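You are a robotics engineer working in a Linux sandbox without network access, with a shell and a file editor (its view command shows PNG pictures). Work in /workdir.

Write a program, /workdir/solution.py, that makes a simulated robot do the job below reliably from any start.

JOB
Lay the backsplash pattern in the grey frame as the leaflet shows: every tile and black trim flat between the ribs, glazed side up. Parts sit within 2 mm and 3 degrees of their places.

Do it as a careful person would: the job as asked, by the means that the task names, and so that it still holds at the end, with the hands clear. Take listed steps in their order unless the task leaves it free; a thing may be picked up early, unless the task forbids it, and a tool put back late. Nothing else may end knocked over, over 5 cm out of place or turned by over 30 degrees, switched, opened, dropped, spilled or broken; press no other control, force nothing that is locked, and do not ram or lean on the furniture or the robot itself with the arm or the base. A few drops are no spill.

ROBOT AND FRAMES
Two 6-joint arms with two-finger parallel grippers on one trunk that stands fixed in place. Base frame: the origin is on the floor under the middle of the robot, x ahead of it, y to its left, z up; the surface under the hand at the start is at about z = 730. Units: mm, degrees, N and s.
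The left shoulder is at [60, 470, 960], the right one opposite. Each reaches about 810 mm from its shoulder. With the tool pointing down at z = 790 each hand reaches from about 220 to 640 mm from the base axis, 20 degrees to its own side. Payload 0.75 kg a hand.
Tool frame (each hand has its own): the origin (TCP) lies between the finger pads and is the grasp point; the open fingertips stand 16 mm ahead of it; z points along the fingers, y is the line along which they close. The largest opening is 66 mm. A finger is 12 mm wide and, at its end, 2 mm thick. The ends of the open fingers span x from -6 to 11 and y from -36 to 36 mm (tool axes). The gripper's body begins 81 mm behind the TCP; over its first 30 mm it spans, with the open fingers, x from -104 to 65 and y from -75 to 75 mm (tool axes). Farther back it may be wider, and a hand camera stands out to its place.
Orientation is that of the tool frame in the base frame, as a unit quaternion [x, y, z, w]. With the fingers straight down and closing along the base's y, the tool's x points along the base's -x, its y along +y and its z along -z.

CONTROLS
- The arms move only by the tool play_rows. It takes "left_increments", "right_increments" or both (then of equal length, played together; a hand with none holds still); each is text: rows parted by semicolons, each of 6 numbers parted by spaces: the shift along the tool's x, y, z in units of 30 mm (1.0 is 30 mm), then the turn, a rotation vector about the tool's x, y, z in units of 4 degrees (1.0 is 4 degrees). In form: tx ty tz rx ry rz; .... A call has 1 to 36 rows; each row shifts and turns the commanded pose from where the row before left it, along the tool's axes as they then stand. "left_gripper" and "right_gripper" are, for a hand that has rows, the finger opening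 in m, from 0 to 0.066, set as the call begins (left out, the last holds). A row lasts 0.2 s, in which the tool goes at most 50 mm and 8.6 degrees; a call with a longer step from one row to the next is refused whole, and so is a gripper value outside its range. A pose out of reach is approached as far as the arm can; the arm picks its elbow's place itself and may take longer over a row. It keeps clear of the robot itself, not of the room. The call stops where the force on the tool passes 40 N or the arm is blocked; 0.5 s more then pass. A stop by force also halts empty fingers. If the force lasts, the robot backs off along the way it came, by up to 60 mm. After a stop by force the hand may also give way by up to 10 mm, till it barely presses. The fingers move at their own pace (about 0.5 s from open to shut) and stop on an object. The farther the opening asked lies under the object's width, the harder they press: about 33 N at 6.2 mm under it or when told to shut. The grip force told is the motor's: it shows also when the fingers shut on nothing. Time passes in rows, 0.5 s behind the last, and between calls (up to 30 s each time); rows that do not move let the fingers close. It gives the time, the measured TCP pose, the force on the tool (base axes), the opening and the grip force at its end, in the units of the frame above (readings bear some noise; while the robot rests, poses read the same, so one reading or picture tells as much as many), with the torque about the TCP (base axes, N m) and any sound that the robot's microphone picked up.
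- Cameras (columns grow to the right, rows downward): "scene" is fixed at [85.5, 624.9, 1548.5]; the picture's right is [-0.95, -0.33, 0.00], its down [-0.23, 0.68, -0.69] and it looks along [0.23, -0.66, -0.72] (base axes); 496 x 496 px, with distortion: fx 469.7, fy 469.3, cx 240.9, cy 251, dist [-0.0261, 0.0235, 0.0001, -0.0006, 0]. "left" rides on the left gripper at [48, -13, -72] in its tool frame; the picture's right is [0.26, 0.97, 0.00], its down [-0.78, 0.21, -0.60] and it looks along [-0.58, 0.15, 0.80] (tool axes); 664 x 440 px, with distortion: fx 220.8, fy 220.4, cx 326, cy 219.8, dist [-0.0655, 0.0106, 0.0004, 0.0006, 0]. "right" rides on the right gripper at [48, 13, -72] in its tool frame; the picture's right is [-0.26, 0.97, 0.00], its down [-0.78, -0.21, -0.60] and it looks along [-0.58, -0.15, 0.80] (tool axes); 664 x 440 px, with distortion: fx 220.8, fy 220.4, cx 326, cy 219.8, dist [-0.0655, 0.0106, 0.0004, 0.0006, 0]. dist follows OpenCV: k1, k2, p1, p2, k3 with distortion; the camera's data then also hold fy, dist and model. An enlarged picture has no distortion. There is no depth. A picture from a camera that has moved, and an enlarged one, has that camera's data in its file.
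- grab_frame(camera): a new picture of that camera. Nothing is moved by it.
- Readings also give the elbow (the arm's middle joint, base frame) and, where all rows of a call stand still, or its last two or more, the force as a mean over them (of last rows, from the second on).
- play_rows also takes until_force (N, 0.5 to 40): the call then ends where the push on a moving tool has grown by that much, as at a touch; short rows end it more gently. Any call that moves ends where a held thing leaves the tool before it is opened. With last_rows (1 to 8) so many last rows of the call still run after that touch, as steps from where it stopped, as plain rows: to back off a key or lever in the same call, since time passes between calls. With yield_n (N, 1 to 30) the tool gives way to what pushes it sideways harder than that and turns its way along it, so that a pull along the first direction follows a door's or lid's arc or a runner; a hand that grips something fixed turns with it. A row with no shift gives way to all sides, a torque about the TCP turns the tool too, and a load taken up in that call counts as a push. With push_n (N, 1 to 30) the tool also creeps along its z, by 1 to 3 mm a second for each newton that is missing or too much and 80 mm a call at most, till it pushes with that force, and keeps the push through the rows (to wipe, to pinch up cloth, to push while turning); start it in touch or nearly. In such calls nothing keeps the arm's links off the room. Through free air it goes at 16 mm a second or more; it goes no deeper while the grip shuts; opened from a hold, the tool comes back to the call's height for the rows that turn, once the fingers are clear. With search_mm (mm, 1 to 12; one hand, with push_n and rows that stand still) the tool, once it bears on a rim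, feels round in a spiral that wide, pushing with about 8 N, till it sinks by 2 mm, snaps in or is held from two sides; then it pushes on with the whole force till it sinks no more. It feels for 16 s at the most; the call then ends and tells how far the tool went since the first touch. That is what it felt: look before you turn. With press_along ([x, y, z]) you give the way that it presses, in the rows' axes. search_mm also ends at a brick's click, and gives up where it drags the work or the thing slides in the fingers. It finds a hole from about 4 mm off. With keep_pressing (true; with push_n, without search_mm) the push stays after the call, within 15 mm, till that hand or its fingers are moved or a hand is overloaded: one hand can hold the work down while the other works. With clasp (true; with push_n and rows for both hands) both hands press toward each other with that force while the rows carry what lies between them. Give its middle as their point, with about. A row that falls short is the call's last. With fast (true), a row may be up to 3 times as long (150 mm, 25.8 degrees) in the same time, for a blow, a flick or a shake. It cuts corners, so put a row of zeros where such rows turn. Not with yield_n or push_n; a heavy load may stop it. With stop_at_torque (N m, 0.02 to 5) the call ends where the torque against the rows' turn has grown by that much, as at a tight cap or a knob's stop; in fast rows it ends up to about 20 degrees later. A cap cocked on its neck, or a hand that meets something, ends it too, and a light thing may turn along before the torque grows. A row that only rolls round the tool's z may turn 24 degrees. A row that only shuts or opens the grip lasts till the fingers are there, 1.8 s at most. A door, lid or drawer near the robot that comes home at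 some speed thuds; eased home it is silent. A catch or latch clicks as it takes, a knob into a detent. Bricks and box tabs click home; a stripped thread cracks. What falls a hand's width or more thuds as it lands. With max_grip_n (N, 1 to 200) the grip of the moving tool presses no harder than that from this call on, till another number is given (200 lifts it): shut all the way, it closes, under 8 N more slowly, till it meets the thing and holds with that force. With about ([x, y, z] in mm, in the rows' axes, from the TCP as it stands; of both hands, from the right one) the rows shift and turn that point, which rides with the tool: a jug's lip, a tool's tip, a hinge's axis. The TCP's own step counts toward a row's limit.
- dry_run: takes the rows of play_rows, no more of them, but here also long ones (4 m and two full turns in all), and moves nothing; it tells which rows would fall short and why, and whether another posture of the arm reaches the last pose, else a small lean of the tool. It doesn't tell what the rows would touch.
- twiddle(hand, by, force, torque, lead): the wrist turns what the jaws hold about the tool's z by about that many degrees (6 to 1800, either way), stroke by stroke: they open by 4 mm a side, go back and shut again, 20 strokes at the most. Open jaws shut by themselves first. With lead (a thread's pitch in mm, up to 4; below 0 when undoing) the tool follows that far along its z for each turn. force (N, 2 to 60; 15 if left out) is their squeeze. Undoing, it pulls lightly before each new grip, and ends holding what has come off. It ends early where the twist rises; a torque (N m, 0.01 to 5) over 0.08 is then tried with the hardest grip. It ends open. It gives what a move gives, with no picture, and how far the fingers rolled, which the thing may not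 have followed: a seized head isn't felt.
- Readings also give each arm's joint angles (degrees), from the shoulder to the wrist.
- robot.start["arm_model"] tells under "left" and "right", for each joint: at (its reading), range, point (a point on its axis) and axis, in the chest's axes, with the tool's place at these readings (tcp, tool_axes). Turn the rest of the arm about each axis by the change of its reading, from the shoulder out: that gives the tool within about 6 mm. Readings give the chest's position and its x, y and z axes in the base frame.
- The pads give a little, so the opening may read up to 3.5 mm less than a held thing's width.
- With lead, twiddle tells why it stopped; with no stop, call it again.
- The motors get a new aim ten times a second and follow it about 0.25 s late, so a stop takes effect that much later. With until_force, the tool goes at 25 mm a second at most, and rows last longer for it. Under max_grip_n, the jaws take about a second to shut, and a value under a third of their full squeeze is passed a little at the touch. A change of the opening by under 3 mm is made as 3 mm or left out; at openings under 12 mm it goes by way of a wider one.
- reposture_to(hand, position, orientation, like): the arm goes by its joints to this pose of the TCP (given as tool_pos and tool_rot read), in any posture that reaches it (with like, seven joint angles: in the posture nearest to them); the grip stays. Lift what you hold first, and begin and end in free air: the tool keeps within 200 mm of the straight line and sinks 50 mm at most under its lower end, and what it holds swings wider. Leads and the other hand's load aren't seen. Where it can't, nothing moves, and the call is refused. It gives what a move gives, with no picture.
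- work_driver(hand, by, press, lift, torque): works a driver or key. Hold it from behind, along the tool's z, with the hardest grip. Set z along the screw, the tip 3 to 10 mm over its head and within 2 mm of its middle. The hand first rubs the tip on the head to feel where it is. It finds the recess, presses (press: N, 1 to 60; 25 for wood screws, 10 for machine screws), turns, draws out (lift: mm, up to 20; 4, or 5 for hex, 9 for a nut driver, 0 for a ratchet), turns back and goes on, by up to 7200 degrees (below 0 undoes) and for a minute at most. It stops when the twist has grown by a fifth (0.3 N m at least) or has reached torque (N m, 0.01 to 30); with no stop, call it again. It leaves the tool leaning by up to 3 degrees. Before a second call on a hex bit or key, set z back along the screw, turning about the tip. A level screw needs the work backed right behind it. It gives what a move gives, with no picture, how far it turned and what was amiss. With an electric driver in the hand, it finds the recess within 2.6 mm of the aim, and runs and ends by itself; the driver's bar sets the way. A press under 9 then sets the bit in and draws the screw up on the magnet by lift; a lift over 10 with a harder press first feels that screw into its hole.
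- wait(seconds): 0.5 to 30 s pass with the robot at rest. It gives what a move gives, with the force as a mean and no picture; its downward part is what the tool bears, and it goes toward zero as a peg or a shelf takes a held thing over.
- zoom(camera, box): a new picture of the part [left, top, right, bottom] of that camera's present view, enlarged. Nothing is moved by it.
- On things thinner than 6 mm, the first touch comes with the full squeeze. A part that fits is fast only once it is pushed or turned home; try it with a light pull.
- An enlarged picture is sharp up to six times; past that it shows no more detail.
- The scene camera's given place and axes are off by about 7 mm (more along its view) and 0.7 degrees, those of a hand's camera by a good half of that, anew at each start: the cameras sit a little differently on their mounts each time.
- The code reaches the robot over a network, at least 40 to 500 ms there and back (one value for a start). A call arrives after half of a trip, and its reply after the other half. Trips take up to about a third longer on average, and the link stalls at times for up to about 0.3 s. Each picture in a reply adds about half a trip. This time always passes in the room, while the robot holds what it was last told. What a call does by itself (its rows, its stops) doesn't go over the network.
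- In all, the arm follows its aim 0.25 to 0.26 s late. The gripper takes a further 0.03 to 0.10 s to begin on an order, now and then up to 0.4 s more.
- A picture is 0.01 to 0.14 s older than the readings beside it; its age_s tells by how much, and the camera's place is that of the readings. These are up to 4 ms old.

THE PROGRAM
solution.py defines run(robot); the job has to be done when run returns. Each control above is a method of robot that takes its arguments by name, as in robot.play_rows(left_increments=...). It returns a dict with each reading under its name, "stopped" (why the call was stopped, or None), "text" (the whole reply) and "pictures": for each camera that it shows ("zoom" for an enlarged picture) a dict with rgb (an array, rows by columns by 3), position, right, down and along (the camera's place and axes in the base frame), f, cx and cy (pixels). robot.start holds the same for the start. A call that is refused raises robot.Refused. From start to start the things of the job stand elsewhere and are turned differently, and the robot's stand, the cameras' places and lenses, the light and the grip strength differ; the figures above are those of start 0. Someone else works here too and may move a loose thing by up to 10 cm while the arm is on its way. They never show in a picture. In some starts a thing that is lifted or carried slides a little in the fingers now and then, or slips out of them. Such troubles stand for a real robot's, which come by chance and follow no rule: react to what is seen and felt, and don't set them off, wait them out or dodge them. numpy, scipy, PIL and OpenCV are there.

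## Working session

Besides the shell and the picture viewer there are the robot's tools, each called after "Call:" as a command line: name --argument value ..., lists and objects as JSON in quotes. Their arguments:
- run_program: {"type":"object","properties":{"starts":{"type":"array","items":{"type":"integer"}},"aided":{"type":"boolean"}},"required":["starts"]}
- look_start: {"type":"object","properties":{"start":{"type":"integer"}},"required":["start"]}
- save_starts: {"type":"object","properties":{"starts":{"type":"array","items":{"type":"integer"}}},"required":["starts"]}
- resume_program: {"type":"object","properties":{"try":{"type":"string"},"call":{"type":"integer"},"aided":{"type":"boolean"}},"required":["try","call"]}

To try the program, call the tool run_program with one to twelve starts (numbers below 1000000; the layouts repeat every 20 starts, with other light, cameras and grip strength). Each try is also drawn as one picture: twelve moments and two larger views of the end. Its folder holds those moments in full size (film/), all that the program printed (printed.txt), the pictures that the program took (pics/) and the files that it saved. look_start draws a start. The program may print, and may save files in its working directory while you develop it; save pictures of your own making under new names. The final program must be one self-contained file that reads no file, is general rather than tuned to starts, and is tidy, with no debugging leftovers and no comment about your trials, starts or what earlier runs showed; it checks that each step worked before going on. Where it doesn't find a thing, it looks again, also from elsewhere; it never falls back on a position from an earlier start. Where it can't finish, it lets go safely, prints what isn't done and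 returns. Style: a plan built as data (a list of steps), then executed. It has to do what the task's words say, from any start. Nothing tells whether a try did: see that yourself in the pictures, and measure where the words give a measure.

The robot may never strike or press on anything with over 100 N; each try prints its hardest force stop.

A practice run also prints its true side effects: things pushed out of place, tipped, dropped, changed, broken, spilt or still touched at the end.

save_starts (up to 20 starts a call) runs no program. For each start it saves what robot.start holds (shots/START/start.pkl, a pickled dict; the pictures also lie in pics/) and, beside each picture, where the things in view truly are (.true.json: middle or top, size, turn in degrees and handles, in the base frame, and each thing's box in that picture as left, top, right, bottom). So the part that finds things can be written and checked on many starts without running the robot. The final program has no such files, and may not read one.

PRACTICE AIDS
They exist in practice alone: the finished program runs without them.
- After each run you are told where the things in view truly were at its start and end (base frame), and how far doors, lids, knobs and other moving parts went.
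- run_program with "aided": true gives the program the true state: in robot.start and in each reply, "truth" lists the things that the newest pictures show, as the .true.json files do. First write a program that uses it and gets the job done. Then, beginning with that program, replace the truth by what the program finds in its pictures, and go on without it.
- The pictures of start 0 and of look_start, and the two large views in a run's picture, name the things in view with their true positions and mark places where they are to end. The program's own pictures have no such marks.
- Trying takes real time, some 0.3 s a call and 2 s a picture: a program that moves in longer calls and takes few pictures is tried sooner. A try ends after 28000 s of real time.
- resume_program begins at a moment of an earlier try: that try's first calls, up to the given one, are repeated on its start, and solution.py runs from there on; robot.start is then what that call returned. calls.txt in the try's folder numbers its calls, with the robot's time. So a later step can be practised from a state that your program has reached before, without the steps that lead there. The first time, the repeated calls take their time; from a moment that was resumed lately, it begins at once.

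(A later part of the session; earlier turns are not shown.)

```bash
cd /workdir/dev/src; cat 00_head.py 10_geom.py 15_job.py 20_arm.py 40_world.py
```

```text
"""Lays the leaflet's backsplash pattern in the grey frame, with two arms and their hand cameras.

Units are mm and degrees. Poses are 4 x 4 matrices, in the base frame unless their name says otherwise.
"""
import itertools
from collections import Counter
from contextlib import suppress
from copy import copy
from dataclasses import dataclass, replace
from functools import cached_property

import cv2
import numpy as np
from numpy.linalg import inv, norm
from scipy.linalg import block_diag
from scipy.ndimage import gaussian_filter1d
from scipy.spatial.transform import Rotation


# ---------------------------------------------------------------- geometry

def motion(x=0.0, y=0.0, z=0.0, rx=0.0, ry=0.0, rz=0.0):
    """The pose with this shift and this rotation vector."""
    pose = np.eye(4)
    pose[:3, :3] = cv2.Rodrigues(np.radians([rx, ry, rz]))[0]
    pose[:3, 3] = x, y, z
    return pose


def twist(pose):
    """The shift and the rotation vector of a pose."""
    return np.r_[pose[:3, 3], Rotation.from_matrix(pose[:3, :3]).as_rotvec(degrees=True)]


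def apply(pose, points):
    return np.asarray(points, float) @ pose[:3, :3].T + pose[:3, 3]


def shifted(pose, shift):
    result = pose.copy()
    result[:3, 3] += shift
    return result


def raised(pose, height):
    return shifted(pose, (0, 0, height))


def wrap(angle, period=360):
    return (angle + period / 2) % period - period / 2


def heading(pose):
    return np.degrees(np.arctan2(pose[1, 0], pose[0, 0]))


def tilt(pose):
    return np.degrees(np.arccos(min(1.0, abs(pose[2, 2]))))


def first(items):
    return items[0]


def spread(*deviations):
    """A covariance with these standard deviations."""
    return np.diag(np.square(np.array(deviations, float)))


def box_corners(xs, ys, zs):
    return np.array(list(itertools.product(xs, ys, zs)), float)


def sample_lines(lines, step, margin, fewest=2):
    """Evenly spaced points on line segments, and the segments' directions there."""
    points, directions = [], []
    for start, end in np.array(lines, float):
        length = norm(end - start)
        along = (end - start) / length
        for distance in np.linspace(margin, length - margin, max(fewest, int((length - 2 * margin) / step) + 1)):
            points.append(start + along * distance)
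            directions.append(along)
    return np.array(points), np.array(directions)


def rectangle(length, width, z=0.0):
    """The sides of a centred rectangle, anticlockwise from above."""
    corners = [(sx * length / 2, sy * width / 2, z) for sx, sy in ((1, -1), (1, 1), (-1, 1), (-1, -1))]
    return list(zip(corners, corners[1:] + corners[:1]))


# ---------------------------------------------------------------- the job

BOARD_Z, FLOOR_Z = 742.0, 754.0
# How far the board reaches from the frame's middle: toward the robot, away from it, and to either side.
BOARD_BEHIND, BOARD_AHEAD, BOARD_ASIDE = 260.0, 135.0, 520.0
RIB_HEIGHT, GRID, PLAY = 5.0, 48.0, 1.25
FRAME_SIZE, OUTER_RIBS = (242.0, 338.0), (226.0, 322.0)
SIZES = {"square": (45.0, 45.0, 12.0), "long": (93.0, 45.0, 12.0),
         "short trim": (189.0, 14.0, 20.0), "long trim": (319.0, 14.0, 20.0)}
# For each glaze, and the bare clay under it: the mix of red, green, blue, colourfulness and saturation in which it
# stands out, and the limits that tell it from the others. These are logarithms, against the frame's grey: red over
# blue, green over both, and lightness.
GLAZES = {"blue": ((-0.8, -0.2, 1.0, 0.0, 0), ((-9, -0.38), (-0.3, 0.12), (-9, 9))),
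          "green": ((-0.8, 1.0, -0.2, 0.0, 0), ((-0.6, 0.25), (0.16, 9), (-9, 9))),
          "yellow": ((0.4, 0.6, -1.0, 0.0, 0), ((0.5, 9), (0.16, 9), (-9, 9))),
          "white": ((0.1, 0.2, 0.2, -0.5, 0), ((-0.3, 0.19), (-0.12, 0.12), (0.12, 9))),
          "black": ((-0.15, -0.15, -0.1, 0.0, -200), ((-0.4, 0.2), (-0.15, 0.13), (-9, -0.5))),
          "clay": ((2.0, -2.8, 0.7, 0.0, 0), ((0.46, 9), (-0.4, 0.008), (-1.2, 9)))}


@dataclass(frozen=True)
class Place:
    """Where a part belongs: its middle and heading in the frame (x away from the robot, y to its left)."""
    name: str
    colour: str
    shape: str
    x: float
    y: float
    yaw: float = 0.0

    @property
    def kind(self):
        return self.colour, self.shape

    @property
    def pose(self):
        return motion(self.x, self.y, SIZES[self.shape][2], rz=self.yaw)


def tile_place(colour, rows, columns):
    """Rows count from the frame's far side, columns from its left."""
    shape = "square" if len(rows) == len(columns) else "long"
    return Place(f"{colour} {shape} tile at row {rows[0] + 1}, column {columns[0] + 1}", colour, shape,
                 (1.5 - np.mean(rows)) * GRID, (2.5 - np.mean(columns)) * GRID, 90.0 * (len(columns) - 1))


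# The leaflet's steps. Within a step the order leaves every tile one free side for a finger.
LEAFLET = [
    [tile_place(colour, (0,), (column,))
     for column, colour in enumerate(("blue", "white", "blue", "blue", "white", "blue"))],
    [tile_place("green", (1, 2), (2,)), tile_place("white", (1,), (0, 1)), tile_place("yellow", (2,), (1,)),
     tile_place("green", (2, 3), (0,)), tile_place("white", (3,), (1, 2))],
    [tile_place("white", (1,), (3, 4)), tile_place("green", (2, 3), (3,)), tile_place("yellow", (2,), (4,)),
     tile_place("green", (1, 2), (5,)), tile_place("white", (3,), (4, 5))],
    [Place("far trim", "black", "long trim", 104.5, 0.0, 90.0),
     Place("left trim", "black", "short trim", 0.0, 152.5), Place("right trim", "black", "short trim", 0.0, -152.5),
     Place("near trim", "black", "long trim", -104.5, 0.0, 90.0)],
]

PLACES = list(itertools.chain(*LEAFLET))

# ---------------------------------------------------------------- the arms

SIDES = {"left": 1, "right": -1}
ELBOW_OFFSET, UPPER_ARM, FOREARM, HAND = 59.55, 300.0, 300.0, 199.7
DOWN = np.diag([-1.0, 1.0, -1.0, 1.0])
FULL_OPENING = 66.0
# The middle between the fingertips, in the tool frame, and the height at which it crosses the board when empty.
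TIP, TRAVEL_Z = np.array([2.9, 0.0, 17.3]), 815.0
# The robot keeps its hands in front of its chest, and their low parts in front of its base.
CHEST_FRONT, BASE_FRONT, BASE_TOP = 125.0, 183.0, 840.0
# How far the command leads each joint (friction and sag), turning backward and forward.
JOINT_LEAD = np.array([[-0.1, -2.1, -0.65, -0.12, -0.25, -0.05], [0.1, -0.4, -0.05, 0.0, 0.1, 0.2]])


def shoulder(side):
    return np.array([60.0, 470.0 * SIDES[side], 960.0])


def forward(side, joints):
    """The tool's pose at these joint angles."""
    waist, lift, elbow, roll, bend, spin = joints
    return (motion(*shoulder(side), rz=waist) @ motion(ry=lift) @ motion(ELBOW_OFFSET, 0, UPPER_ARM, ry=elbow)
            @ motion(z=FOREARM, rz=roll) @ motion(ry=bend) @ motion(rz=spin) @ motion(z=HAND))


def inverse(side, pose):
    """The joint angles for a tool pose; out of reach they give a stretched arm."""
    wrist = pose[:3, 3] - HAND * pose[:3, 2] - shoulder(side)
    upper, crank = np.hypot(ELBOW_OFFSET, UPPER_ARM), np.arctan2(ELBOW_OFFSET, UPPER_ARM)
    fold = np.arccos(np.clip((wrist @ wrist - upper ** 2 - FOREARM ** 2) / (2 * upper * FOREARM), -1, 1))
    lift = (np.arctan2(norm(wrist[:2]), wrist[2]) - crank
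            - np.arctan2(FOREARM * np.sin(fold), upper + FOREARM * np.cos(fold)))
    waist, lift, elbow = np.degrees([np.arctan2(wrist[1], wrist[0]), lift, crank + fold])
    rest = (motion(rz=waist) @ motion(ry=lift + elbow))[:3, :3].T @ pose[:3, :3]
    return np.r_[waist, lift, elbow, np.degrees([np.arctan2(rest[1, 2], rest[0, 2]), np.arccos(min(1.0, rest[2, 2])),
                                                 np.arctan2(rest[2, 1], -rest[2, 0])])]


def wrist_room(joints):
    """How many degrees the wrist is bent beyond the straight line where it would flip over."""
    roll, bend = np.radians(joints[3]), joints[4]
    return bend * (np.cos(roll) + 0.7 * abs(np.sin(roll))) - 12


def within_limits(joints, margin):
    _, lift, elbow, _, bend, spin = joints
    return (lift < 68 - margin and 30 + 2 * margin < elbow < 165 and bend < 122 - margin and abs(spin) < 165
            and wrist_room(joints) > 0)


def tool_pose(position, yaw=0.0, lean=0.0):
    """The tool pointing down, turned by yaw, with the wrist leaning toward the camera's side."""
    return motion(*position, rz=yaw) @ DOWN @ motion(ry=-lean)


def parking(side):
    return tool_pose((340, 440 * SIDES[side], 930))


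def reading(reply, side):
    pose = motion(*reply[side + "_tool_pos"])
    pose[:3, :3] = Rotation.from_quat(reply[side + "_tool_rot"]).as_matrix()
    return pose


class Arm:
    """One arm. It takes true poses and allows for the joints' offsets, sag and friction."""

    def __init__(self, robot, side):
        self.robot, self.side = robot, side
        self.offsets = np.zeros(6)
        self.mount_error = np.zeros(6)
        self.grey = None
        self.leads = JOINT_LEAD.copy()
        self.turning = np.zeros(6, int)
        self.command, self.adrift = reading(robot.start, side), True
        self.read(robot.start)

    def read(self, reply):
        self.joints = inverse(self.side, reading(reply, self.side))
        self.opening = reply[self.side + "_opening"]

    @property
    def pose(self):
        return forward(self.side, self.joints + self.offsets)

    @property
    def lead(self):
        return inverse(self.side, self.command) - self.joints

    def joints_for(self, pose):
        return inverse(self.side, pose) - self.offsets

    def reaches(self, pose, margin=0.0):
        return within_limits(self.joints_for(pose), margin)

    def line(self, start, goal, step):
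        """Poses on a straight line. The hand turns the way that keeps its wrist off the stop, and does not flip it."""
        def chart(pose):
            axis = np.cross(pose[:3, 2], (0, 0, 1))
            lean = axis / max(norm(axis), 1e-9) * tilt(pose)
            yaw, bearing = heading(motion(0, 0, 0, *-lean) @ pose @ DOWN), inverse(self.side, pose)[0]
            return np.r_[pose[:3, 3], bearing + wrap(yaw - bearing), apply(motion(rz=-yaw), lean)[:2]]

        begin, end = chart(start), chart(goal)
        count = int(max(norm((end - begin)[:3]) / step, norm((end - begin)[3:]) / 6.5)) + 1
        poses = [motion(*point[:3], rz=point[3]) @ motion(rx=point[4], ry=point[5]) @ DOWN
                 for point in np.linspace(begin, end, count + 1)[1:]]
        for pose in poses[:-1]:
            upright = -min(0.0, wrist_room(self.joints_for(pose)))
            sideways = motion(rz=inverse(self.side, pose)[0])[:3, 1]
            pose[:3, :3] = motion(0, 0, 0, *sideways * upright)[:3, :3] @ pose[:3, :3]
            pose[2, 3] += 0.7 * upright
        return poses

    def play(self, commands, opening=None, **options):
        """Sends the command through these poses (as the motors read them); returns why it stopped, if it did.
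        After a stop or a row out of reach the robot sets the command anew, and it is no longer known exactly."""
        rows = []
        for command in commands:
            whole = twist(inv(self.command) @ command)
            count = int(max(norm(whole[:3]) / 48, norm(whole[3:]) / 8.4)) + 1
            for left in range(count, 0, -1):
                step = twist(inv(self.command) @ command) / left
                self.command = self.command @ motion(*step)
                rows.append(" ".join(f"{value:.5f}" for value in step / (30, 30, 30, 4, 4, 4)))
        if opening is not None:
            options[self.side + "_gripper"] = float(np.clip(opening, 0, FULL_OPENING)) / 1000
        for done in range(0, len(rows), 36):
            options[self.side + "_increments"] = ";".join(rows[done:done + 36])
            reply = self.robot.play_rows(**options)
            self.read(reply)
            if reply["stopped"] or "out of reach" in reply["text"]:
                self.command, self.adrift = reading(reply, self.side), True
                return reply["stopped"]
        return None

    def move(self, *waypoints, step=32.0, learn=0.15, **options):
        """Moves through true poses. In free air it also learns, at this rate, how far each joint trails."""
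        start, joints, lead, commands = self.pose, self.joints, self.lead, []
        for goal in waypoints:
            for pose in self.line(start, goal, step):
                change = self.joints_for(pose) - joints
                moving = np.abs(change) > 0.03
                self.turning = np.where(moving, change > 0, self.turning)
                lead = np.where(moving, self.leads[self.turning, range(6)], lead)
                joints = np.where(moving, joints + change, joints)
                commands.append(forward(self.side, joints + lead))
            start = goal
        driven = np.abs(joints - self.joints) > 0.25
        stopped = self.play(commands, **options)
        if learn and not self.adrift:
            lesson = driven * np.clip(self.lead - self.leads[self.turning, range(6)], -0.8, 0.8)
            self.leads += 0.15 * lesson
            self.leads[self.turning, range(6)] += learn * lesson
        return stopped

    def travel(self, goal, height=TRAVEL_Z, load=(TIP,), farthest=np.inf, **options):
        """Goes up, across and down. On the way across, the load (points in the tool frame) stays above the height,
        and its low parts stay between the robot's base and the farthest x."""
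        def lifted(pose):
            pose = raised(pose, max(0.0, height - apply(pose, load)[:, 2].min()))
            xs = [x for x, _, z in apply(pose, load) if z < BASE_TOP] or [BASE_FRONT]
            return shifted(pose, (np.clip(0, BASE_FRONT - min(xs), farthest - max(xs)), 0, 0))

        start, end = lifted(self.pose), lifted(goal)
        if self.adrift:
            self.regain(start)
        stopped = self.move(start, *map(lifted, self.line(start, end, 40)), end, goal, step=45, **options)
        if self.adrift and not stopped:
            self.regain(end)
            stopped = self.move(end, goal)
        return stopped

    def regain(self, pose):
        """Makes the command known again, in the free air above this pose."""
        self.move(raised(pose, 25))
        with suppress(self.robot.Refused):
            self.reposture(raised(pose, 25))

    def settle(self, goal, tolerance, tries=6):
        """Comes down on the goal until the fingertips are within the tolerance (level, vertical, angle) of it."""
        aim = goal
        for attempt in range(tries):
            if attempt:
                self.move(raised(aim, 8), step=6, learn=0.3)
            if self.move(aim, step=6, learn=0.35) or self.adrift or self.is_at(goal, tolerance):
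                return
            aim = raised(aim, np.clip(0.3 * (apply(goal, TIP) - apply(self.pose, TIP))[2], -0.6, 1.0))

    def is_at(self, goal, tolerance):
        miss = apply(goal, TIP) - apply(self.pose, TIP)
        angle = norm(twist(inv(self.pose) @ goal)[3:])
        return bool(np.all(np.array([norm(miss[:2]), abs(miss[2]), angle]) <= tolerance))

    def reposture(self, goal):
        """Goes to a pose by the joints, after which the command is known exactly."""
        joints = self.joints_for(goal) + self.leads.mean(0)
        command = forward(self.side, joints)
        self.read(self.robot.reposture_to(
            hand=self.side, position=command[:3, 3].tolist(),
            orientation=Rotation.from_matrix(command[:3, :3]).as_quat().tolist(),
            like=np.insert(joints * ((-1, 1, 1, -1, 1, -1) if self.side == "left" else 1), 2, 0).tolist()))
        self.command, self.adrift = command, False

    def grip(self, opening):
        self.play([self.command], opening)

    def back_off(self):
        """Lets go of what the other hand holds too."""
        self.grip(44)
        self.move(self.pose @ motion(z=-60), step=12, learn=0)

    def relax(self):
        """Stops pressing on whatever the hand touches."""
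        self.play([forward(self.side, self.joints + self.leads.mean(0))])


# ---------------------------------------------------------------- the frame and the parts

def rib_lines():
    """The ribs' crests in the frame, in pieces one grid step long, and the four outer ribs."""
    pieces = set()
    for place in itertools.chain(*LEAFLET[:3]):
        length, width, _ = SIZES[place.shape]
        for start, end in rectangle(length + 3, width + 3):
            ends = apply(place.pose, np.linspace(start, end, 1 + round(norm(np.subtract(end, start)) / GRID)))
            ends = [(round(x), round(y), RIB_HEIGHT) for x, y, _ in ends]
            pieces.update(tuple(sorted(pair)) for pair in zip(ends, ends[1:]))
    return sorted(pieces) + rectangle(*OUTER_RIBS, RIB_HEIGHT)


RIB_POINTS, RIB_DIRECTIONS = sample_lines(rib_lines(), 4.0, 3.0)


def over_frame(frame, points):
    return np.all(np.abs(apply(inv(frame), points)[..., :2]) < np.divide(FRAME_SIZE, 2), axis=-1)



def on_board(board, points, margin=0.0):
    """Whether points lie over the board, whose pose is that of the frame at first. Beyond its far end stands the
    leaflet, with tiles pictured on it. The margin keeps away from the other three edges."""
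    ahead, aside = np.moveaxis((points - board[:3, 3])[..., :2], -1, 0)
    return (margin - BOARD_BEHIND < ahead) & (ahead < BOARD_AHEAD) & (np.abs(aside) < BOARD_ASIDE - 3 * margin)
```

```bash
cd /workdir/dev/src; cat 50_plan.py
```

```text
# ---------------------------------------------------------------- choosing grips

HAND_BULK = np.vstack([box_corners((-100, 65), (-75, 75), (-81, -111)), box_corners((-45, 45), (-95, 95), (-115,)),
                       box_corners((-50, 50), (-50, 50), (-HAND,))])
HAND_UNDERSIDE = np.vstack([box_corners(np.linspace(-104, 65, 8), (-75, -55, -30, 0, 30, 55, 75), (-81,)),
                            box_corners(np.linspace(-104, 65, 8), (-75, 75), (-98,)),
                            box_corners((-45, -15, 15, 45), (-95, 95), (-115,))])
FINGER_OUTSIDE = np.array([corner + height * np.array(edge) for height in (0, 6, 14)
                           for corner, edge in ((TIP_OUTER, EDGE_OUTER), (TIP_FAR + (0, 1.7, 0), (-0.37, 0.44, -1)))])
FINGER_SHANK = np.vstack([box_corners((-20, 30), (26,), (-55,)),
                          [TIP_OUTER + height * EDGE_OUTER for height in (22, 34, 46, 58)]])
PICK_HOVER, LAY_HOVER, CARRY_CLEARANCE = 32.0, 16.0, 14.0
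# A shove starts with the middle of the fingertips this far from the part, and touches it after the run-up.
SHOVE_START, RUN_UP = 12.0, 7.0
LEANS = (0, 8, 16, 22, 27, 31, 35, 38)
# Where one hand holds a fallen trim out to the other: the place, the headings, and how far it is rolled toward upright.
MEETING, MEETING_YAWS, MEETING_ROLL = np.array([380.0, 0.0, 850.0]), (-30, 0, 30), 35
HANDOVER_COST, RETRY_COST = 40.0, 25.0
LINE_OF_SIGHT = np.array([-0.2, 0.0, 0.98])


def both_fingers(points, opening):
    return np.vstack([on_finger(points, sign, opening) for sign in (1, -1)])


def clear_of_trunk(arm, pose, opening=FULL_OPENING, margin=0.0):
    if min(pose[0, 3], pose[0, 3] - HAND * pose[0, 2]) > BASE_FRONT + 160 + margin:
        return True
    as_read = forward(arm.side, arm.joints_for(pose))
    low = apply(as_read, np.vstack([both_fingers(np.vstack([FINGER_SHANK, FINGER_OUTSIDE]), opening), HAND_UNDERSIDE]))
    return (apply(as_read, HAND_BULK)[:, 0].min() > CHEST_FRONT + margin
            and not np.any((low[:, 0] < BASE_FRONT + margin) & (low[:, 2] < BASE_TOP)))


def viewpoint(arm, target, distance, yaws, slant):
    """A pose within reach from which the camera sees the target in the clear part of its picture, with the hand at
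    about one of these yaws and leaning by about the slant. It backs off as far as it must to stay above the parts."""
    bearing = np.degrees(np.arctan2(*(target - shoulder(arm.side))[1::-1]))
    turns = {yaw: wrap(bearing - yaw) for yaw in yaws}
    options = [(abs(lean - slant) + abs(turn) * (0.1 + 0.5 * swing), yaw + swing * turn, lean)
               for yaw, turn in turns.items() for lean in range(-20, 55, 5) for swing in (0, 0.25, 0.5, 0.75, 1)]
    for _, yaw, lean in sorted(options):
        pose = tool_pose(target, yaw, lean) @ motion(*-camera_mount(arm.side)[:3, 3] - distance * LINE_OF_SIGHT)
        lacking = max(0.0, FLOOR_Z + 45 - apply(pose, [TIP, *HAND_UNDERSIDE])[:, 2].min())
        pose = pose @ motion(*lacking / (pose[2, :3] @ LINE_OF_SIGHT) * LINE_OF_SIGHT)
        if arm.reaches(pose, 4) and clear_of_trunk(arm, pose, margin=30):
            return pose
    return None


@dataclass(frozen=True)
class Grip:
    """Where the fingers come down at a part: the tool's lean along the part and its roll across it, how far off the
    middle and how deep the fingertips are, and their opening."""
    lean: float
    roll: float
    offset: float
    depth: float
    opening: float
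    cost: float

    @cached_property
    def tool(self):
        """The tool's pose in the part's."""
        pose = motion(rx=self.roll) @ tool_pose((0, 0, 0), lean=self.lean)
        (x, y, _), lowest = apply(pose, TIP), apply(pose, [TIP_NEAR, TIP_FAR])[:, 2].min()
        return shifted(pose, (self.offset - x, -y, -lowest - self.depth))


def pinches(part, leans, rolls, offsets, depths, rooms):
    """Grips across the part's width, which come down wider than it by the room."""
    return [Grip(lean, roll, offset, depth, part.size[1] + room,
                 abs(lean) + 2 * abs(roll) + 0.25 * abs(offset) + 400 / depth ** 2 + 5 * (14 - room))
            for lean, roll, offset, depth, room in itertools.product(leans, rolls, offsets, depths, rooms)]


def laying_grips(part):
    """Shallow grips, which keep the fingers above the ribs and the laid tiles."""
    return pinches(part, LEANS, (0,), (0, -30) if part.is_trim else (0,), (6.5 if part.is_trim else 5.0,), (14,))


def fetching_grips(part):
    """Grips for merely moving a part, also one that lies close to the robot or to other parts."""
    offsets = (-25,) if part.fallen else (0, 12, -12) if part.shape == "square" else (0, 25, -25)
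    depths = (6.0,) if part.fallen else (11.0, 6.5) if part.is_trim else (8.0, 5.0, 3.5)
    rolls = (10, -10, 15, -15, 20, -20, 26, -26) if part.is_trim else ()
    return (pinches(part, LEANS, (0,), offsets, depths, (14, 8))
            + pinches(part, (0, 16, 27), rolls, offsets[:1], depths[-1:], (8,)))


def shoving_grips(part, half_length, sign):
    """The fingertips behind a part that is to go along its x (sign 1) or against it. Behind a tile they are spread,
    unless the hand is rolled. A hand that leans over the part starts farther off."""
    depths = (part.size[2] / 2 + 1,) if part.is_trim else (7.0, 3.5)
    return [Grip(sign * lean, roll, -sign * (half_length + SHOVE_START + max(0, -10 - lean) * depth / 25), depth,
                 0.0 if roll or part.is_trim else 20.0, abs(lean - 20) / 2 + abs(roll) + 400 / depth ** 2)
            for lean in (-30, -20, -10, 0, 10, 20, 30, 38) for roll in (0, 12, -12, 24, -24) for depth in depths]


@dataclass
class Entry:
    """How a part enters its place: tipped, one corner first, and then drawn toward that corner of the ribs."""
    seat: np.ndarray
    toward: np.ndarray
    roll: float
    pitch: float
    slack: np.ndarray

    @property
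    def direction(self):
        """Toward which corner of the frame the part is drawn."""
        return tuple(np.round(self.seat[:2, :2] @ self.toward))

    def corner(self, part):
        return part.size * (*self.toward / 2, -1)

    def pose(self, part, gap):
        """The part's pose in the frame with its low corner this far from home: along, across and above."""
        corner = self.corner(part)
        return (self.seat @ motion(*corner + np.multiply(gap, (*-self.toward, 1)), -self.toward[1] * self.roll,
                                   self.toward[0] * self.pitch) @ motion(*-corner))


def by_glaze(fallen):
    """The pose of a fallen trim's glazed face in that of its upper face."""
    _, width, height = SIZES["long trim"]
    return motion(0, fallen * height / 2, -width / 2, rx=-90 * fallen)


@dataclass
class Step:
    """What one arm does with a part, which is turned so against its grip: lay it by an entry, put it down at a pose,
    stand it up with the other arm's step, shove it by a distance, or clear it away from another part."""
    cost: float
    arm: Arm
    part: Part
    grip: Grip
    turn: float
    action: str = None
    target: object = None


def cheapest(steps, count=None):
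    return sorted((step for step in steps if step.cost < np.inf), key=lambda step: step.cost)[:count]


@dataclass
class Planner:
    """Chooses arms and grips that are within reach and clear of everything, for the parts as they lie."""
    arms: list
    frame: np.ndarray
    board: np.ndarray
    parts: list
    failures: Counter

    def others(self, part):
        return [other for other in self.parts if other is not part]

    def headroom(self, points):
        """How far the lowest of these points is above the board and the ribs."""
        return (points[:, 2] - np.where(over_frame(self.frame, points), self.frame[2, 3] + RIB_HEIGHT, BOARD_Z)).min()

    def covers(self, part, place):
        """Whether a loose part lies over this place."""
        spots = Part(place.colour, place.shape, None).grid(-2)
        return not part.place and part.spans(apply(self.frame @ place.pose, spots)).any()

    def strain(self, arm, part, pose, grip, laying=False):
        """How awkward the grip is with the part at this pose; infinite if it is out of reach or not clear."""
        tool = pose @ grip.tool
        joints = arm.joints_for(tool)
        if not (within_limits(joints, 1) and arm.reaches(raised(tool, PICK_HOVER), 0.5)
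                and clear_of_trunk(arm, tool, grip.opening)):
            return np.inf
        body = apply(tool, HAND_UNDERSIDE)
        tips = [both_fingers(FINGER_OUTSIDE, width) for width in (min(part.size[1], grip.opening), grip.opening)]
        if self.headroom(body) < 8 or self.headroom(apply(tool, np.vstack(tips))) < (-4 if laying else 1):
            return np.inf
        fingers = apply(tool, np.vstack([both_fingers(FINGER_SHANK, part.size[1]), *([] if laying else tips)]))
        lowest = body[:, 2].min()
        for other in self.others(part):
            near = norm(other.pose[:2, 3] - tool[:2, 3]) < other.size[0] / 2 + 90
            low = lowest < other.pose[2, 3] + 25
            if near and other.contains(fingers, 1).any() or low and other.contains(body, 6).any():
                return np.inf
        _, lift, elbow, _, _, spin = joints
        return abs(spin) / 15 + max(0.0, 55 - elbow) + 2 * max(0.0, lift - 64)

    def takes(self, arm, part, pose, grips, turns=None):
        """The ways in which the arm can come down at the part if it lies at this pose, the cheapest first."""
        return cheapest(Step(grip.cost + RETRY_COST * self.failures[arm.side, grip]
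                             + self.strain(arm, part, pose @ motion(rz=turn), grip), arm, part, grip, turn)
                        for grip in grips for turn in turns or part.turns)

    def fetches(self, arm, part):
        """The ways to take the part as it lies, each with the best depth and opening."""
        steps = self.takes(arm, part, part.pose, fetching_grips(part))
        return cheapest({(step.grip.lean, step.grip.roll, step.grip.offset, part.fallen and step.turn): step
                         for step in steps[::-1]}.values())

    def entries(self, part, place):
        """The ways into a place, with their costs. A trim is laid sticking out over the rib at one end."""
        length, width, height = SIZES[place.shape]
        laid = [other for other in self.parts if other.place]
        if any(self.covers(other, place) for other in self.others(part)):
            return
        for turn, end, side in itertools.product(part.turns, (1, -1), (1, -1)):
            seat, toward = place.pose @ motion(rz=turn), np.array([end, side])

            def taken(xs, ys):
                spots = apply(self.frame @ seat, box_corners(xs, ys, (6 - height,)))
                return any(other.contains(spots).any() for other in laid)

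            low_side, high_side = (taken((-length / 4, length / 4), (y * (width / 2 + 8),)) for y in (side, -side))
            high_end = taken((-end * (length / 2 + 8),), (0,))
            if not part.is_trim:
                slack = np.array([1.5 if high_end else 3.5, 3.0 - high_side])
                for roll in (10, 13, 17, 21)[high_side:]:
                    yield (1.5 * (roll - 10) + 15 * high_end + 130 * low_side,
                           Entry(seat, toward, roll, np.degrees(3.8 / length), slack))
            elif seat[:2, 1] @ seat[:2, 3] * side < 0 and not high_end:
                for roll, out in itertools.product((12, 15, 18, 22), (18, 0.2 * length, 0.35 * length)):
                    yield (2 * (roll - 12) + 0.1 * out + 6 * (end < 0),
                           Entry(seat, toward, roll, np.degrees(RIB_HEIGHT / (length - out)), np.array([out, 4.0])))

    def ways_in(self, arm, part, place):
        """For each grip with which this arm can lay the part: the cost of the best entry, the grip and that entry."""
        entries = sorted(((cost + RETRY_COST * self.failures[arm.side, entry.direction], entry)
                          for cost, entry in self.entries(part, place)), key=first)
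        ways = []
        for grip in laying_grips(part):
            best = (np.inf, grip, None)
            for cost, entry in entries:
                if cost < best[0]:
                    cost += self.strain(arm, part, self.frame @ entry.pose(part, (*entry.slack, 0)), grip, laying=True)
                    best = min(best, (cost, grip, entry), key=first)
            ways.append(best)
        return sorted((way for way in ways if way[0] < np.inf), key=lambda way: way[0] + way[1].cost)

    def lays(self, arm, part, pose, ways):
        """The steps that take the part from this pose into its place."""
        return cheapest(replace(step, cost=step.cost + cost + norm((pose - self.frame)[:2, 3]) / 100,
                                action="lay", target=entry)
                        for cost, grip, entry in ways for step in self.takes(arm, part, pose, [grip]))

    def rests_on_board(self, part, shifts=(40, 30, 20, 60, 90)):
        """Free poses on the board for the part: a little farther out, or beside the frame, the nearest first."""
        spots = [motion(part.pose[0, 3] + shift, part.pose[1, 3], rz=heading(part.pose)) for shift in shifts]
        spots += sorted((self.board @ motion(x, sign * y) for x in (-45, -110, 20) for y in range(205, 390, 35)
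                         for sign in (1, -1) if part.is_trim or not shifts),
                        key=lambda spot: norm((spot - part.pose)[:2, 3]))
        for spot in spots:
            pose = raised(spot, BOARD_Z + part.size[2] - spot[2, 3])
            surroundings = apply(pose, part.grid(8))
            if (on_board(self.board, surroundings, margin=35).all() and not over_frame(self.frame, surroundings).any()
                    and not any(other.spans(surroundings).any() for other in self.others(part))):
                yield 0, pose

    def rests(self, part, arms):
        """Poses in which the part stands firm and level on the ribs and the laid tiles. Each comes with a cost, for
        how much of its outline would not show against tiles of its own colour."""
        others = self.others(part)
        support = np.vstack([apply(self.frame, RIB_POINTS), *(apply(other.pose, other.grid(-3)) for other in others)])
        obstacles = [other for other in others if other.is_trim or not other.place]
        size, surroundings = part.size, part.grid(12)
        rim = sample_lines(rectangle(*size[:2] + 12), 8.0, 0.0)[0]
        yaws, step = ((0, 90), 24) if part.is_trim else (range(0, 90 if part.shape == "square" else 180, 15), 12)
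        spots = [self.frame @ motion(x, y, rz=yaw)
                 for x in range(-72, 73, step) for y in range(-120, 121, step) for yaw in yaws]
        for spot in sorted(spots, key=lambda spot: max(norm(spot[:2, 3] - shoulder(arm.side)[:2]) for arm in arms)):
            below = apply(inv(spot), support)
            margins = (np.abs(below[:, :2]) - size[:2] / 2).max(1)
            height = below[margins < 12, 2].max(initial=0.0)
            firm = below[(margins < -1) & (below[:, 2] > height - 2), :2].astype(np.float32)
            if len(firm) < 3 or cv2.pointPolygonTest(cv2.convexHull(firm), (0.0, 0.0), True) < min(8, size[1] / 5):
                continue
            blended = sum(other.spans(apply(spot, rim)).mean() for other in others if other.colour == part.colour)
            if (blended < 0.4 and on_board(self.board, apply(spot, rim)).all()
                    and not any(other.spans(apply(spot, surroundings)).any() for other in obstacles)):
                yield 80 * blended, raised(spot, height + size[2])

    def handovers(self, fetches, taker, ways):
        """Steps that fetch a part and put it down, farther out on the board or on the frame, for the taker to lay."""
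        giver, part, best = fetches[0].arm, fetches[0].part, []
        rests = itertools.chain(self.rests_on_board(part), self.rests(part, (giver, taker)))
        for count, (rest_cost, rest) in enumerate(rests):
            if count > (60 if best else 300):
                break
            for lay, fetch in itertools.product(self.lays(taker, part, rest, ways)[:1], fetches):
                swing = abs(wrap(heading(rest) - heading(part.pose), 180)) * part.is_trim
                cost = HANDOVER_COST + rest_cost + fetch.cost + lay.cost + swing / 4
                if not (best and best[0].cost < cost + 5):
                    best = cheapest(best + [
                        replace(fetch, cost=cost + put.cost, action="put_down", target=rest @ motion(rz=put.turn))
                        for put in self.takes(giver, part, rest, [replace(fetch.grip, roll=0, cost=0)])], 1)
        return best

    def stand_ups(self, part, place):
        """Steps that hold a fallen trim out to the other hand, which takes it by its sides and puts it down."""
        standing, steps = replace(part, fallen=0), []
        then = replace(self, parts=[*self.others(part), standing])
        grips = {turn: pinches(standing, (0, 16 * away), (0,), (-30 * away,), (9.0,), (14,))
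                 for turn, away in ((0, -1), (180, 1))}
        for giver, taker in itertools.permutations(self.arms):
            offers, sign = [], SIDES[giver.side]
            for fetch, yaw, turn in itertools.product(self.fetches(giver, part), MEETING_YAWS, grips):
                fallen = -part.fallen if fetch.turn else part.fallen
                meeting = motion(*MEETING, rz=yaw) @ motion(rx=-sign * MEETING_ROLL) @ motion(rz=180 * (fallen == sign))
                cost = fetch.cost + self.strain(giver, part, meeting, replace(fetch.grip, roll=0))
                takes = then.takes(taker, standing, meeting @ by_glaze(fallen), grips[turn], [turn])
                offers += [replace(fetch, cost=cost + take.cost, target=(meeting, take)) for take in takes]
            for offer, layer in itertools.product(cheapest(offers, 1), self.arms):
                meeting, take = offer.target
                steps += [replace(offer, cost=offer.cost + put.cost, action="stand_up", target=(meeting, put))
                          for put in then.handovers([take], layer, then.ways_in(layer, standing, place)[:3])]
        return steps

    def shoves(self, part, way, distance):
        """Steps that shove the part this far, at this angle to its length."""
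        steps = []
        for arm, sign in itertools.product(self.arms, (1, -1)):
            turn = (way + 90 - 90 * sign) % 360
            grips = shoving_grips(part, part.size[way // 90 % 2] / 2, sign)
            goal = part.pose @ motion(rz=turn) @ motion(sign * (RUN_UP + distance))
            steps += [replace(step, cost=step.cost + self.strain(arm, part, goal, step.grip, laying=True),
                              action="shove", target=sign * distance)
                      for step in self.takes(arm, part, part.pose, grips, [turn])]
        return cheapest(steps)

    def shoves_home(self, part, place):
        """Steps for a part that is nearly in its place: a shove from the side on which it rides on a rib. Once
        its other side is down between the ribs, it is pushed until it stops."""
        offsets = part.offsets_from(self.frame @ place.pose)
        if part.fallen or np.any(np.abs(offsets) > ((150, 4, 12) if part.is_trim else (9, 9, 9))):
            return []
        options = []
        for way in (0, 180) if part.is_trim else (0, 90, 180, 270):
            ahead = motion(rz=way)[:3, 0]
            leading = part.corners()[::2] @ ahead > 0
            distance = -(offsets @ ahead).mean()
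            options.append((distance + offsets[~leading, 2].mean() - offsets[leading, 2].mean(), way,
                            distance + (PLAY + 3 if offsets[leading, 2].min() < 3 else 1)))
        return self.shoves(part, *max(options)[1:])

    def shoves_clear(self, part):
        """Steps that shove a part, which no grip fits, away from what hems it in."""
        if any(self.fetches(arm, part) for arm in self.arms):
            return []
        for distance, way in itertools.product((15, 30, 50), (0, 90, 180, 270)):
            goal = part.pose @ motion(*distance * motion(rz=way)[:3, 0])
            if (not any(other.contains(apply(goal, part.grid(-2, -4))).any() for other in self.others(part))
                    and self.headroom(apply(goal, part.grid(-2, -part.size[2]))) > -RIB_HEIGHT - 3
                    and any(self.takes(arm, part, goal, fetching_grips(part)[:12]) for arm in self.arms)):
                steps = self.shoves(part, way, distance + 2)
                if steps:
                    return steps
        return []

    def clears(self, part):
        """Steps that take away a loose part on which this one leans, or which hems it in."""
        spots, steps = apply(part.pose, part.grid()), []
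        for other, arm in itertools.product(self.others(part), self.arms):
            closeness = not other.place and other.spans(spots, 2).mean() + other.spans(spots, 12).mean()
            for fetch in self.fetches(arm, other)[:4] if closeness else ():
                puts = (replace(fetch, cost=fetch.cost + put.cost - 100 * closeness, action="clear_away",
                                target=(rest @ motion(rz=put.turn), part))
                        for _, rest in self.rests_on_board(other, ()) if not other.spans(rest[:3, 3], 25)
                        for put in self.takes(arm, other, rest, [replace(fetch.grip, roll=0)]))
                steps += itertools.islice(puts, 1)
        return cheapest(steps)

    def steps(self, parts, place):
        """Steps that bring one of these parts nearer to this place, the cheapest first."""
        upright = [part for part in parts if not part.fallen]
        if not upright:
            return cheapest(step for part in parts for step in self.stand_ups(part, place))
        ways = {arm: self.ways_in(arm, upright[0], place) for arm in self.arms}
        steps = [step for arm in self.arms for part in upright for step in self.lays(arm, part, part.pose, ways[arm])]
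        for giver in self.arms:
            takers = [arm for arm in self.arms if ways[arm] and all(
                HANDOVER_COST + ways[arm][0][0] + ways[arm][0][1].cost + 10 < step.cost for step in steps)]
            nearest = sorted(upright, key=lambda part: abs(norm(part.pose[:3, 3] - shoulder(giver.side)) - 450))
            fetches = takers and next(filter(None, (self.fetches(giver, part) for part in nearest)), None)
            for taker in takers if fetches else ():
                steps += self.handovers(fetches, taker, ways[taker][:3])
        return cheapest(steps)

    def next_step(self, place):
        """The best step toward filling a place, or None. A stray part comes first, as it may be in the way."""
        loose = [part for part in self.parts if part.kind == place.kind and not part.place]
        loose = [part for part in loose if self.covers(part, place)] or loose
        loose = [part for part in loose if not any(other.contains(apply(part.pose, part.grid(-4, 6))).any()
                                                   for other in self.others(part))] or loose
        strays = [part for part in loose if part.stray]
        choices = [*((self.shoves_home, part, place) for part in strays if self.failures["shove"] < 3),
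                   (self.steps, strays, place), *itertools.product((self.shoves_clear, self.clears), strays),
                   (self.steps, loose, place), *itertools.product((self.shoves_clear, self.clears), loose)]
        return next((step for options, *arguments in choices for step in options(*arguments)), None)
```

```bash
cd /workdir/dev/src; cat 60_cell.py 80_run.py
```

```text
# ---------------------------------------------------------------- looking

FLOOR_SPOTS = box_corners(np.arange(-1.5, 2) * GRID, np.arange(-2.5, 3) * GRID, (0,))
# The views for the calibration: the arm, the point of the frame, the distance and the hand's yaw. The first comes
# again at the end, which shows whether the frame has stayed where it was.
CALIBRATION_VIEWS = [(side, (x, y * sign, 0), distance, yaw * sign) for side, sign in SIDES.items()
                     for x, y, distance, yaw in ((-40, 40, 200, -10), (-20, 70, 170, -70), (-60, 20, 150, 10))]
CALIBRATION_VIEWS += CALIBRATION_VIEWS[:1]
# Where the cameras look for loose parts, from the frame's middle: first the likely spots, then the whole board.
LIKELY_SPOTS = [(-110, 340), (-60, 250), (30, 330), (-170, -40), (-110, -340), (-60, -230), (10, -360)]
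BOARD_SPOTS = list(itertools.product((-180, -60, 60), range(-420, 421, 105)))
# How far a seated part's corners may seem to be from their places: along, across and in height. A close look tells
# the height well, and what lies flat on the floor there is within the play of the ribs.
AT_A_GLANCE, SEATED_TILE, SEATED_TRIM = (PLAY + 0.9, PLAY + 0.9, 2.4), (4.0, 4.0, 2.4), (10.0, 4.0, 2.8)


def seat_tolerance(part):
    return SEATED_TRIM if part.is_trim else SEATED_TILE


class Failure(Exception):
    """A step that did not work."""


class Cell:
    """The robot, and what it knows about the frame and the parts."""

    def __init__(self, robot):
        self.robot = robot
        self.arms = {side: Arm(robot, side) for side in SIDES}
        self.calibration = Calibration(self.arms)
        self.parts = []
        self.board = None

    @property
    def frame(self):
        return self.calibration.frame

    @property
    def laid(self):
        return [part for part in self.parts if part.place]

    @property
    def missing(self):
        return Counter(place.kind for place in PLACES) - Counter(part.kind for part in self.parts)

    def others(self, part):
        return [other for other in self.parts if other is not part]

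    def look(self, arm, tag=""):
        view = View(arm, self.robot.grab_frame(camera=arm.side)["pictures"][arm.side])
        snap(self, arm, tag)  # DEV
        return view

    def travel(self, arm, goal, **options):
        stopped = arm.travel(goal, **options)
        if stopped:
            raise Failure(f"the {arm.side} arm stopped on its way: {stopped}")

    def use(self, side):
        """This arm, with the other one out of its way."""
        for other in self.arms.values():
            if other.side != side and norm((other.pose - parking(other.side))[:3, 3]) > 30:
                self.travel(other, parking(other.side))
        return self.arms[side]

    def look_at(self, target, distance, yaws=(0,), side=None, slant=0):
        """A picture of this point, by the given or else the nearer arm; None if neither can get a view of it."""
        for arm in sorted(self.arms.values(), key=lambda arm: (arm.side != side, norm(target - shoulder(arm.side)))):
            pose = viewpoint(arm, target, distance, yaws, slant)
            if pose is not None:
                self.travel(self.use(arm.side), pose, opening=FULL_OPENING)
                return self.look(arm, "at")
        return None

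    def see_frame(self, view, doubt=0.0):
        """The frame's pose in this picture, which also corrects the calibration. None if the frame is not where
        it is expected, or not within about doubt of there."""
        if view is None:
            return None
        pose, prior = self.calibration.expect(view)
        fit = fit_frame(view, pose, prior + spread(doubt, doubt, 0, 0, 0, doubt / 5), self.parts)
        say("frame", view.arm.side, fit.agreeing, fit.visible, "moved", twist(inv(pose) @ fit.pose))  # DEV
        surprise = np.abs(twist(inv(pose) @ fit.pose)[[0, 1, 5]])
        excess = (surprise - 3 * np.sqrt(np.diag(prior)[[0, 1, 5]])).max()
        if fit.support < 0.65 or fit.agreeing < 60 or not doubt and excess > (3 if norm(pose[:3, 3]) < 330 else 0):
            return None
        if excess > 0:
            self.calibration.loosen(norm(surprise[:2]), surprise[2])
        self.calibration.update(view, fit)
        for part in self.laid:
            part.pose = self.frame @ part.seat
        return inv(view.from_base) @ fit.pose

    def find_frame(self):
        """Searches for the frame from high above, in case it has been moved."""
        for spot in ((-20, 0, 0), (-20, 90, 0), (-20, -90, 0), (-100, 0, 0)):
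            if self.see_frame(self.look_at(apply(self.frame, spot), 300), doubt=50) is not None:
                return
        raise Failure("the frame is not to be found")

    def measure(self, view, frame, part, doubt):
        """Corrects a part's pose by a picture, against the frame's pose in it if that is known. Returns the doubt
        that is left, or None if the picture does not show the part."""
        correction = np.eye(4) if frame is None else frame @ inv(self.frame)
        fit = view and locate(view, part, doubt, self.others(part), view.from_base @ correction)
        if fit is None:
            return None
        view_error = spread(0.4, 0.4, 0.3, 0.1, 0.1, 0.1) * (1 if frame is not None else 16)
        return inv(inv(doubt) + fit.information / 4) + view_error

    def inspect(self, part, doubt, side=None, slants=(15, 50)):
        """Measures a part from close by, from above and aslant. Returns the doubt that is left."""
        left = None
        for slant in slants:
            view = self.look_at(part.pose[:3, 3], 120 + 0.22 * part.size[0], part.view_yaws, side, slant)
            now = self.measure(view, self.see_frame(view), part, doubt if left is None else left)
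            left = left if now is None else now
        if left is None:
            raise Failure("the part is not where it should be")
        return left

    def confirm_seat(self, part, place, doubt, tolerance):
        """Whether the part, as measured, lies flat in its place. If so, it counts as laid."""
        seat = part.nearest_turn(self.frame @ place.pose)
        say("SEAT", place.name, np.abs(part.offsets_from(seat)).max(0), twist(inv(seat) @ part.pose), np.sqrt(np.diag(doubt)), truth(self, part, place.pose))  # DEV
        if part.fallen or np.any(np.abs(part.offsets_from(seat)) > tolerance):
            return False
        error = twist(inv(seat) @ part.pose)
        x, y, *_, yaw = error - doubt[:, 2:5] @ np.linalg.solve(doubt[2:5, 2:5], error[2:5])
        part.pose = seat @ motion(*np.clip((x, y), -PLAY, PLAY), rz=yaw)
        part.place, part.seat = place, inv(self.frame) @ part.pose
        return True

    def check_seat(self, part, place, view=None, side=None, along=0.0):
        """Looks whether a part lies flat in its place; if it does not, the part's pose is known afterwards.
        A tile may be cleared by a picture at hand, the more readily if it has been seen flat there before. The part
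        may be off by about so much along its length."""
        doubt = spread(3 + along, 3, 2.5, 0.1, 0.9, 1.2) if part.is_trim else spread(2 + along, 2, 2, 3, 3, 2)
        glance = spread(1.5, 1.5, 0.5, 0.5, 0.4, 2) if part.place else doubt
        part.place = None
        frame, expected = self.see_frame(view), part.pose
        left = None if frame is None else self.measure(view, frame, part, glance)
        if left is not None and max(left[0, 0], left[1, 1]) < 2.5 and self.confirm_seat(part, place, left, AT_A_GLANCE):
            return True
        part.pose = expected
        left = self.inspect(part, doubt, side)
        return self.confirm_seat(part, place, left, seat_tolerance(part))

    def is_filled(self, place):
        """Whether a part is laid in this place. One that has slipped out of the fingers straight into it counts."""
        for part in self.parts:
            if part.kind == place.kind and not part.place:
                if np.all(np.abs(part.offsets_from(self.frame @ place.pose)) <= seat_tolerance(part)):
                    with suppress(Failure):
                        self.check_seat(part, place)
        return any(part.place == place for part in self.parts)

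    def calibrate_by(self, side, spot, distance, yaw):
        view = self.look_at(apply(self.frame, spot), distance, (yaw,), side)
        seen = self.see_frame(view) is not None
        if seen and view.arm.grey is None:
            floor = view.project(apply(view.from_base @ self.frame, FLOOR_SPOTS))
            view.arm.grey = np.median(view.at(view.rgb, floor[~view.at(view.covered(), floor)]), 0)
        return seen

    def calibrate(self):
        """Finds the frame, and from its ribs how the arms and their cameras truly stand."""
        views = [View(arm, self.robot.start["pictures"][side]) for side, arm in self.arms.items()]
        for view in views:
            view.arm.mount_error = twist(camera_mount(view.arm.side) @ locate_fingers(view).pose)
        seen = inv(views[0].from_base) @ fit_frame(views[0], *self.calibration.expect(views[0]), []).pose
        self.calibration.frame_state[:2] = seen[:2, 3]
        self.calibration.doubt_all(20)
        for arm in self.arms.values():
            arm.reposture(parking(arm.side))
        for _ in range(4):
            if all(self.calibrate_by(*view) for view in CALIBRATION_VIEWS):
                return self.locate_board(views[0])
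            self.calibration.doubt_all(20)
            self.find_frame()
        raise Failure("the views of the frame do not agree")

    def locate_board(self, first_view):
        """The board lies round the spot where the frame stood in the first picture; it may have been moved since."""
        fits = [fit_frame(first_view, first_view.from_base @ self.frame, spread(shift, shift, 2, 1, 1, shift / 6), [])
                for shift in (8, 50)]
        stood = inv(first_view.from_base) @ max(fits, key=lambda fit: fit.support).pose
        self.board = motion(*stood[:2, 3], FLOOR_Z)
        say("board", self.board[:2, 3], "frame", self.frame[:2, 3], [round(fit.support, 2) for fit in fits])  # DEV

    def discover(self, view, stray):
        """Takes note of those missing parts that lie in this picture. What does not stand on the bare board, or has
        strayed, is looked at closely."""
        for fallen, shape, colour in itertools.product((0, 1), SIZES, GLAZES):
            blank = Part(colour, shape, None, fallen)
            wanted = blank.kind in self.missing and (blank.is_trim or not fallen)
            for part in guesses(view, blank, self.frame, self.board, self.parts) if wanted else ():
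                if part.kind not in self.missing:
                    break
                doubt = bed(part, self.frame, self.parts)
                fit = locate(view, part, doubt, self.parts, view.from_base)
                if fit and is_new(view, part, fit, self.frame, self.parts):
                    part.stray = bool(stray or fallen or part.pose[2, 3] > BOARD_Z + part.size[2] + 3)
                    with suppress(Failure):
                        if part.stray:
                            self.inspect(part, doubt)
                        say("   found", part.colour, part.shape, part.fallen, twist(part.pose))  # DEV
                        self.parts.append(part)

    def survey(self, lost=None):
        """Looks over the board until every part is accounted for, first of all where this one was lost."""
        spots = [apply(self.frame, (*spot, 0)) for spot in LIKELY_SPOTS + BOARD_SPOTS]
        looks = []
        if lost:
            near = np.array([*lost.pose[:2, 3], FLOOR_Z])
            spots.sort(key=lambda spot: norm(spot - near))
            looks = [(near, distance, lost.view_yaws) for distance in (240, 340)]
        for look in looks + [(spot, 330, yaws) for yaws in ((0,), (90, -90)) for spot in spots]:
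            view = self.missing and self.look_at(*look)
            if view:
                self.discover(view, stray=lost is not None)
        say("survey missing", dict(self.missing), len(self.parts))  # DEV

    def look_for(self, *parts):
        """Forgets where these parts were, and finds the frame and all that is missing anew."""
        self.parts = [part for part in self.parts if part not in parts]
        self.find_frame()
        self.survey(*parts[-1:])


# ---------------------------------------------------------------- the plan

def fill(cell, place):
    """Brings a part to this place, and starts afresh from whatever goes wrong on the way."""
    failures, trouble = Counter(), "it does not lie flat"
    while not cell.is_filled(place):
        failures["rounds"] += 1
        if failures["rounds"] > 16:
            raise Failure(trouble)
        step = Planner(list(cell.arms.values()), cell.frame, cell.board, cell.parts, failures).next_step(place)
        if step is None:
            failures["plan"] += 1
            if failures["plan"] > 2:
                raise Failure(f"no part for the {place.name} is within reach")
            cell.look_for(*(part for part in cell.parts if part.kind == place.kind and not part.place))
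            continue
        g = step.grip; say("STEP", place.name, step.action, step.arm.side, f"{g.lean}/{g.roll}/{g.offset}/{g.depth}", "call", cell.robot.n, (step.target.toward, step.target.roll, round(heading(step.target.seat)), step.target.slack[0]) if step.action == "lay" else step.target if step.action == "shove" else "")  # DEV
        hand = Hand(cell, step, place, failures)
        try:
            hand.work()
        except (Failure, cell.robot.Refused) as failure:
            trouble = str(failure)
            print(f"{place.name}: {trouble}")
            hand.let_go()
            cell.look_for(step.part)


def fill_outward(cell, places):
    """Fills a row from the robot's midline outward, so that the places hardest to reach have no neighbours yet."""
    for place in sorted(places, key=lambda place: abs((cell.frame @ place.pose)[1, 3])):
        fill(cell, place)


def check_pattern(cell):
    """Looks at every laid part once more, and lays again any that is out of its place."""
    for place in PLACES:
        part = next(part for part in cell.parts if part.place == place)
        try:
            if cell.check_seat(part, place, None if part.is_trim else cell.look_at(part.pose[:3, 3], 140)):
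                continue
        except Failure:
            cell.look_for(part)
        fill(cell, place)


PLAN = [("find the frame", Cell.calibrate, ()),
        ("find the parts", Cell.survey, ()),
        ("lay the far row of tiles", fill_outward, (LEAFLET[0],)),
        *((f"lay the {place.name}", fill, (place,)) for place in itertools.chain(*LEAFLET[1:])),
        ("check the pattern", check_pattern, ())]


def run(robot):
    cell = Cell(robot)
    for number, (name, action, arguments) in enumerate(PLAN):
        try:
            action(cell, *arguments)
            checkpoint(cell, number)  # DEV
        except (Failure, robot.Refused) as failure:
            print(f"Could not {name}: {failure}. Not done: {', '.join(step[0] for step in PLAN[number:])}.")
            break
    for arm in cell.arms.values():
        arm.travel(parking(arm.side))
```

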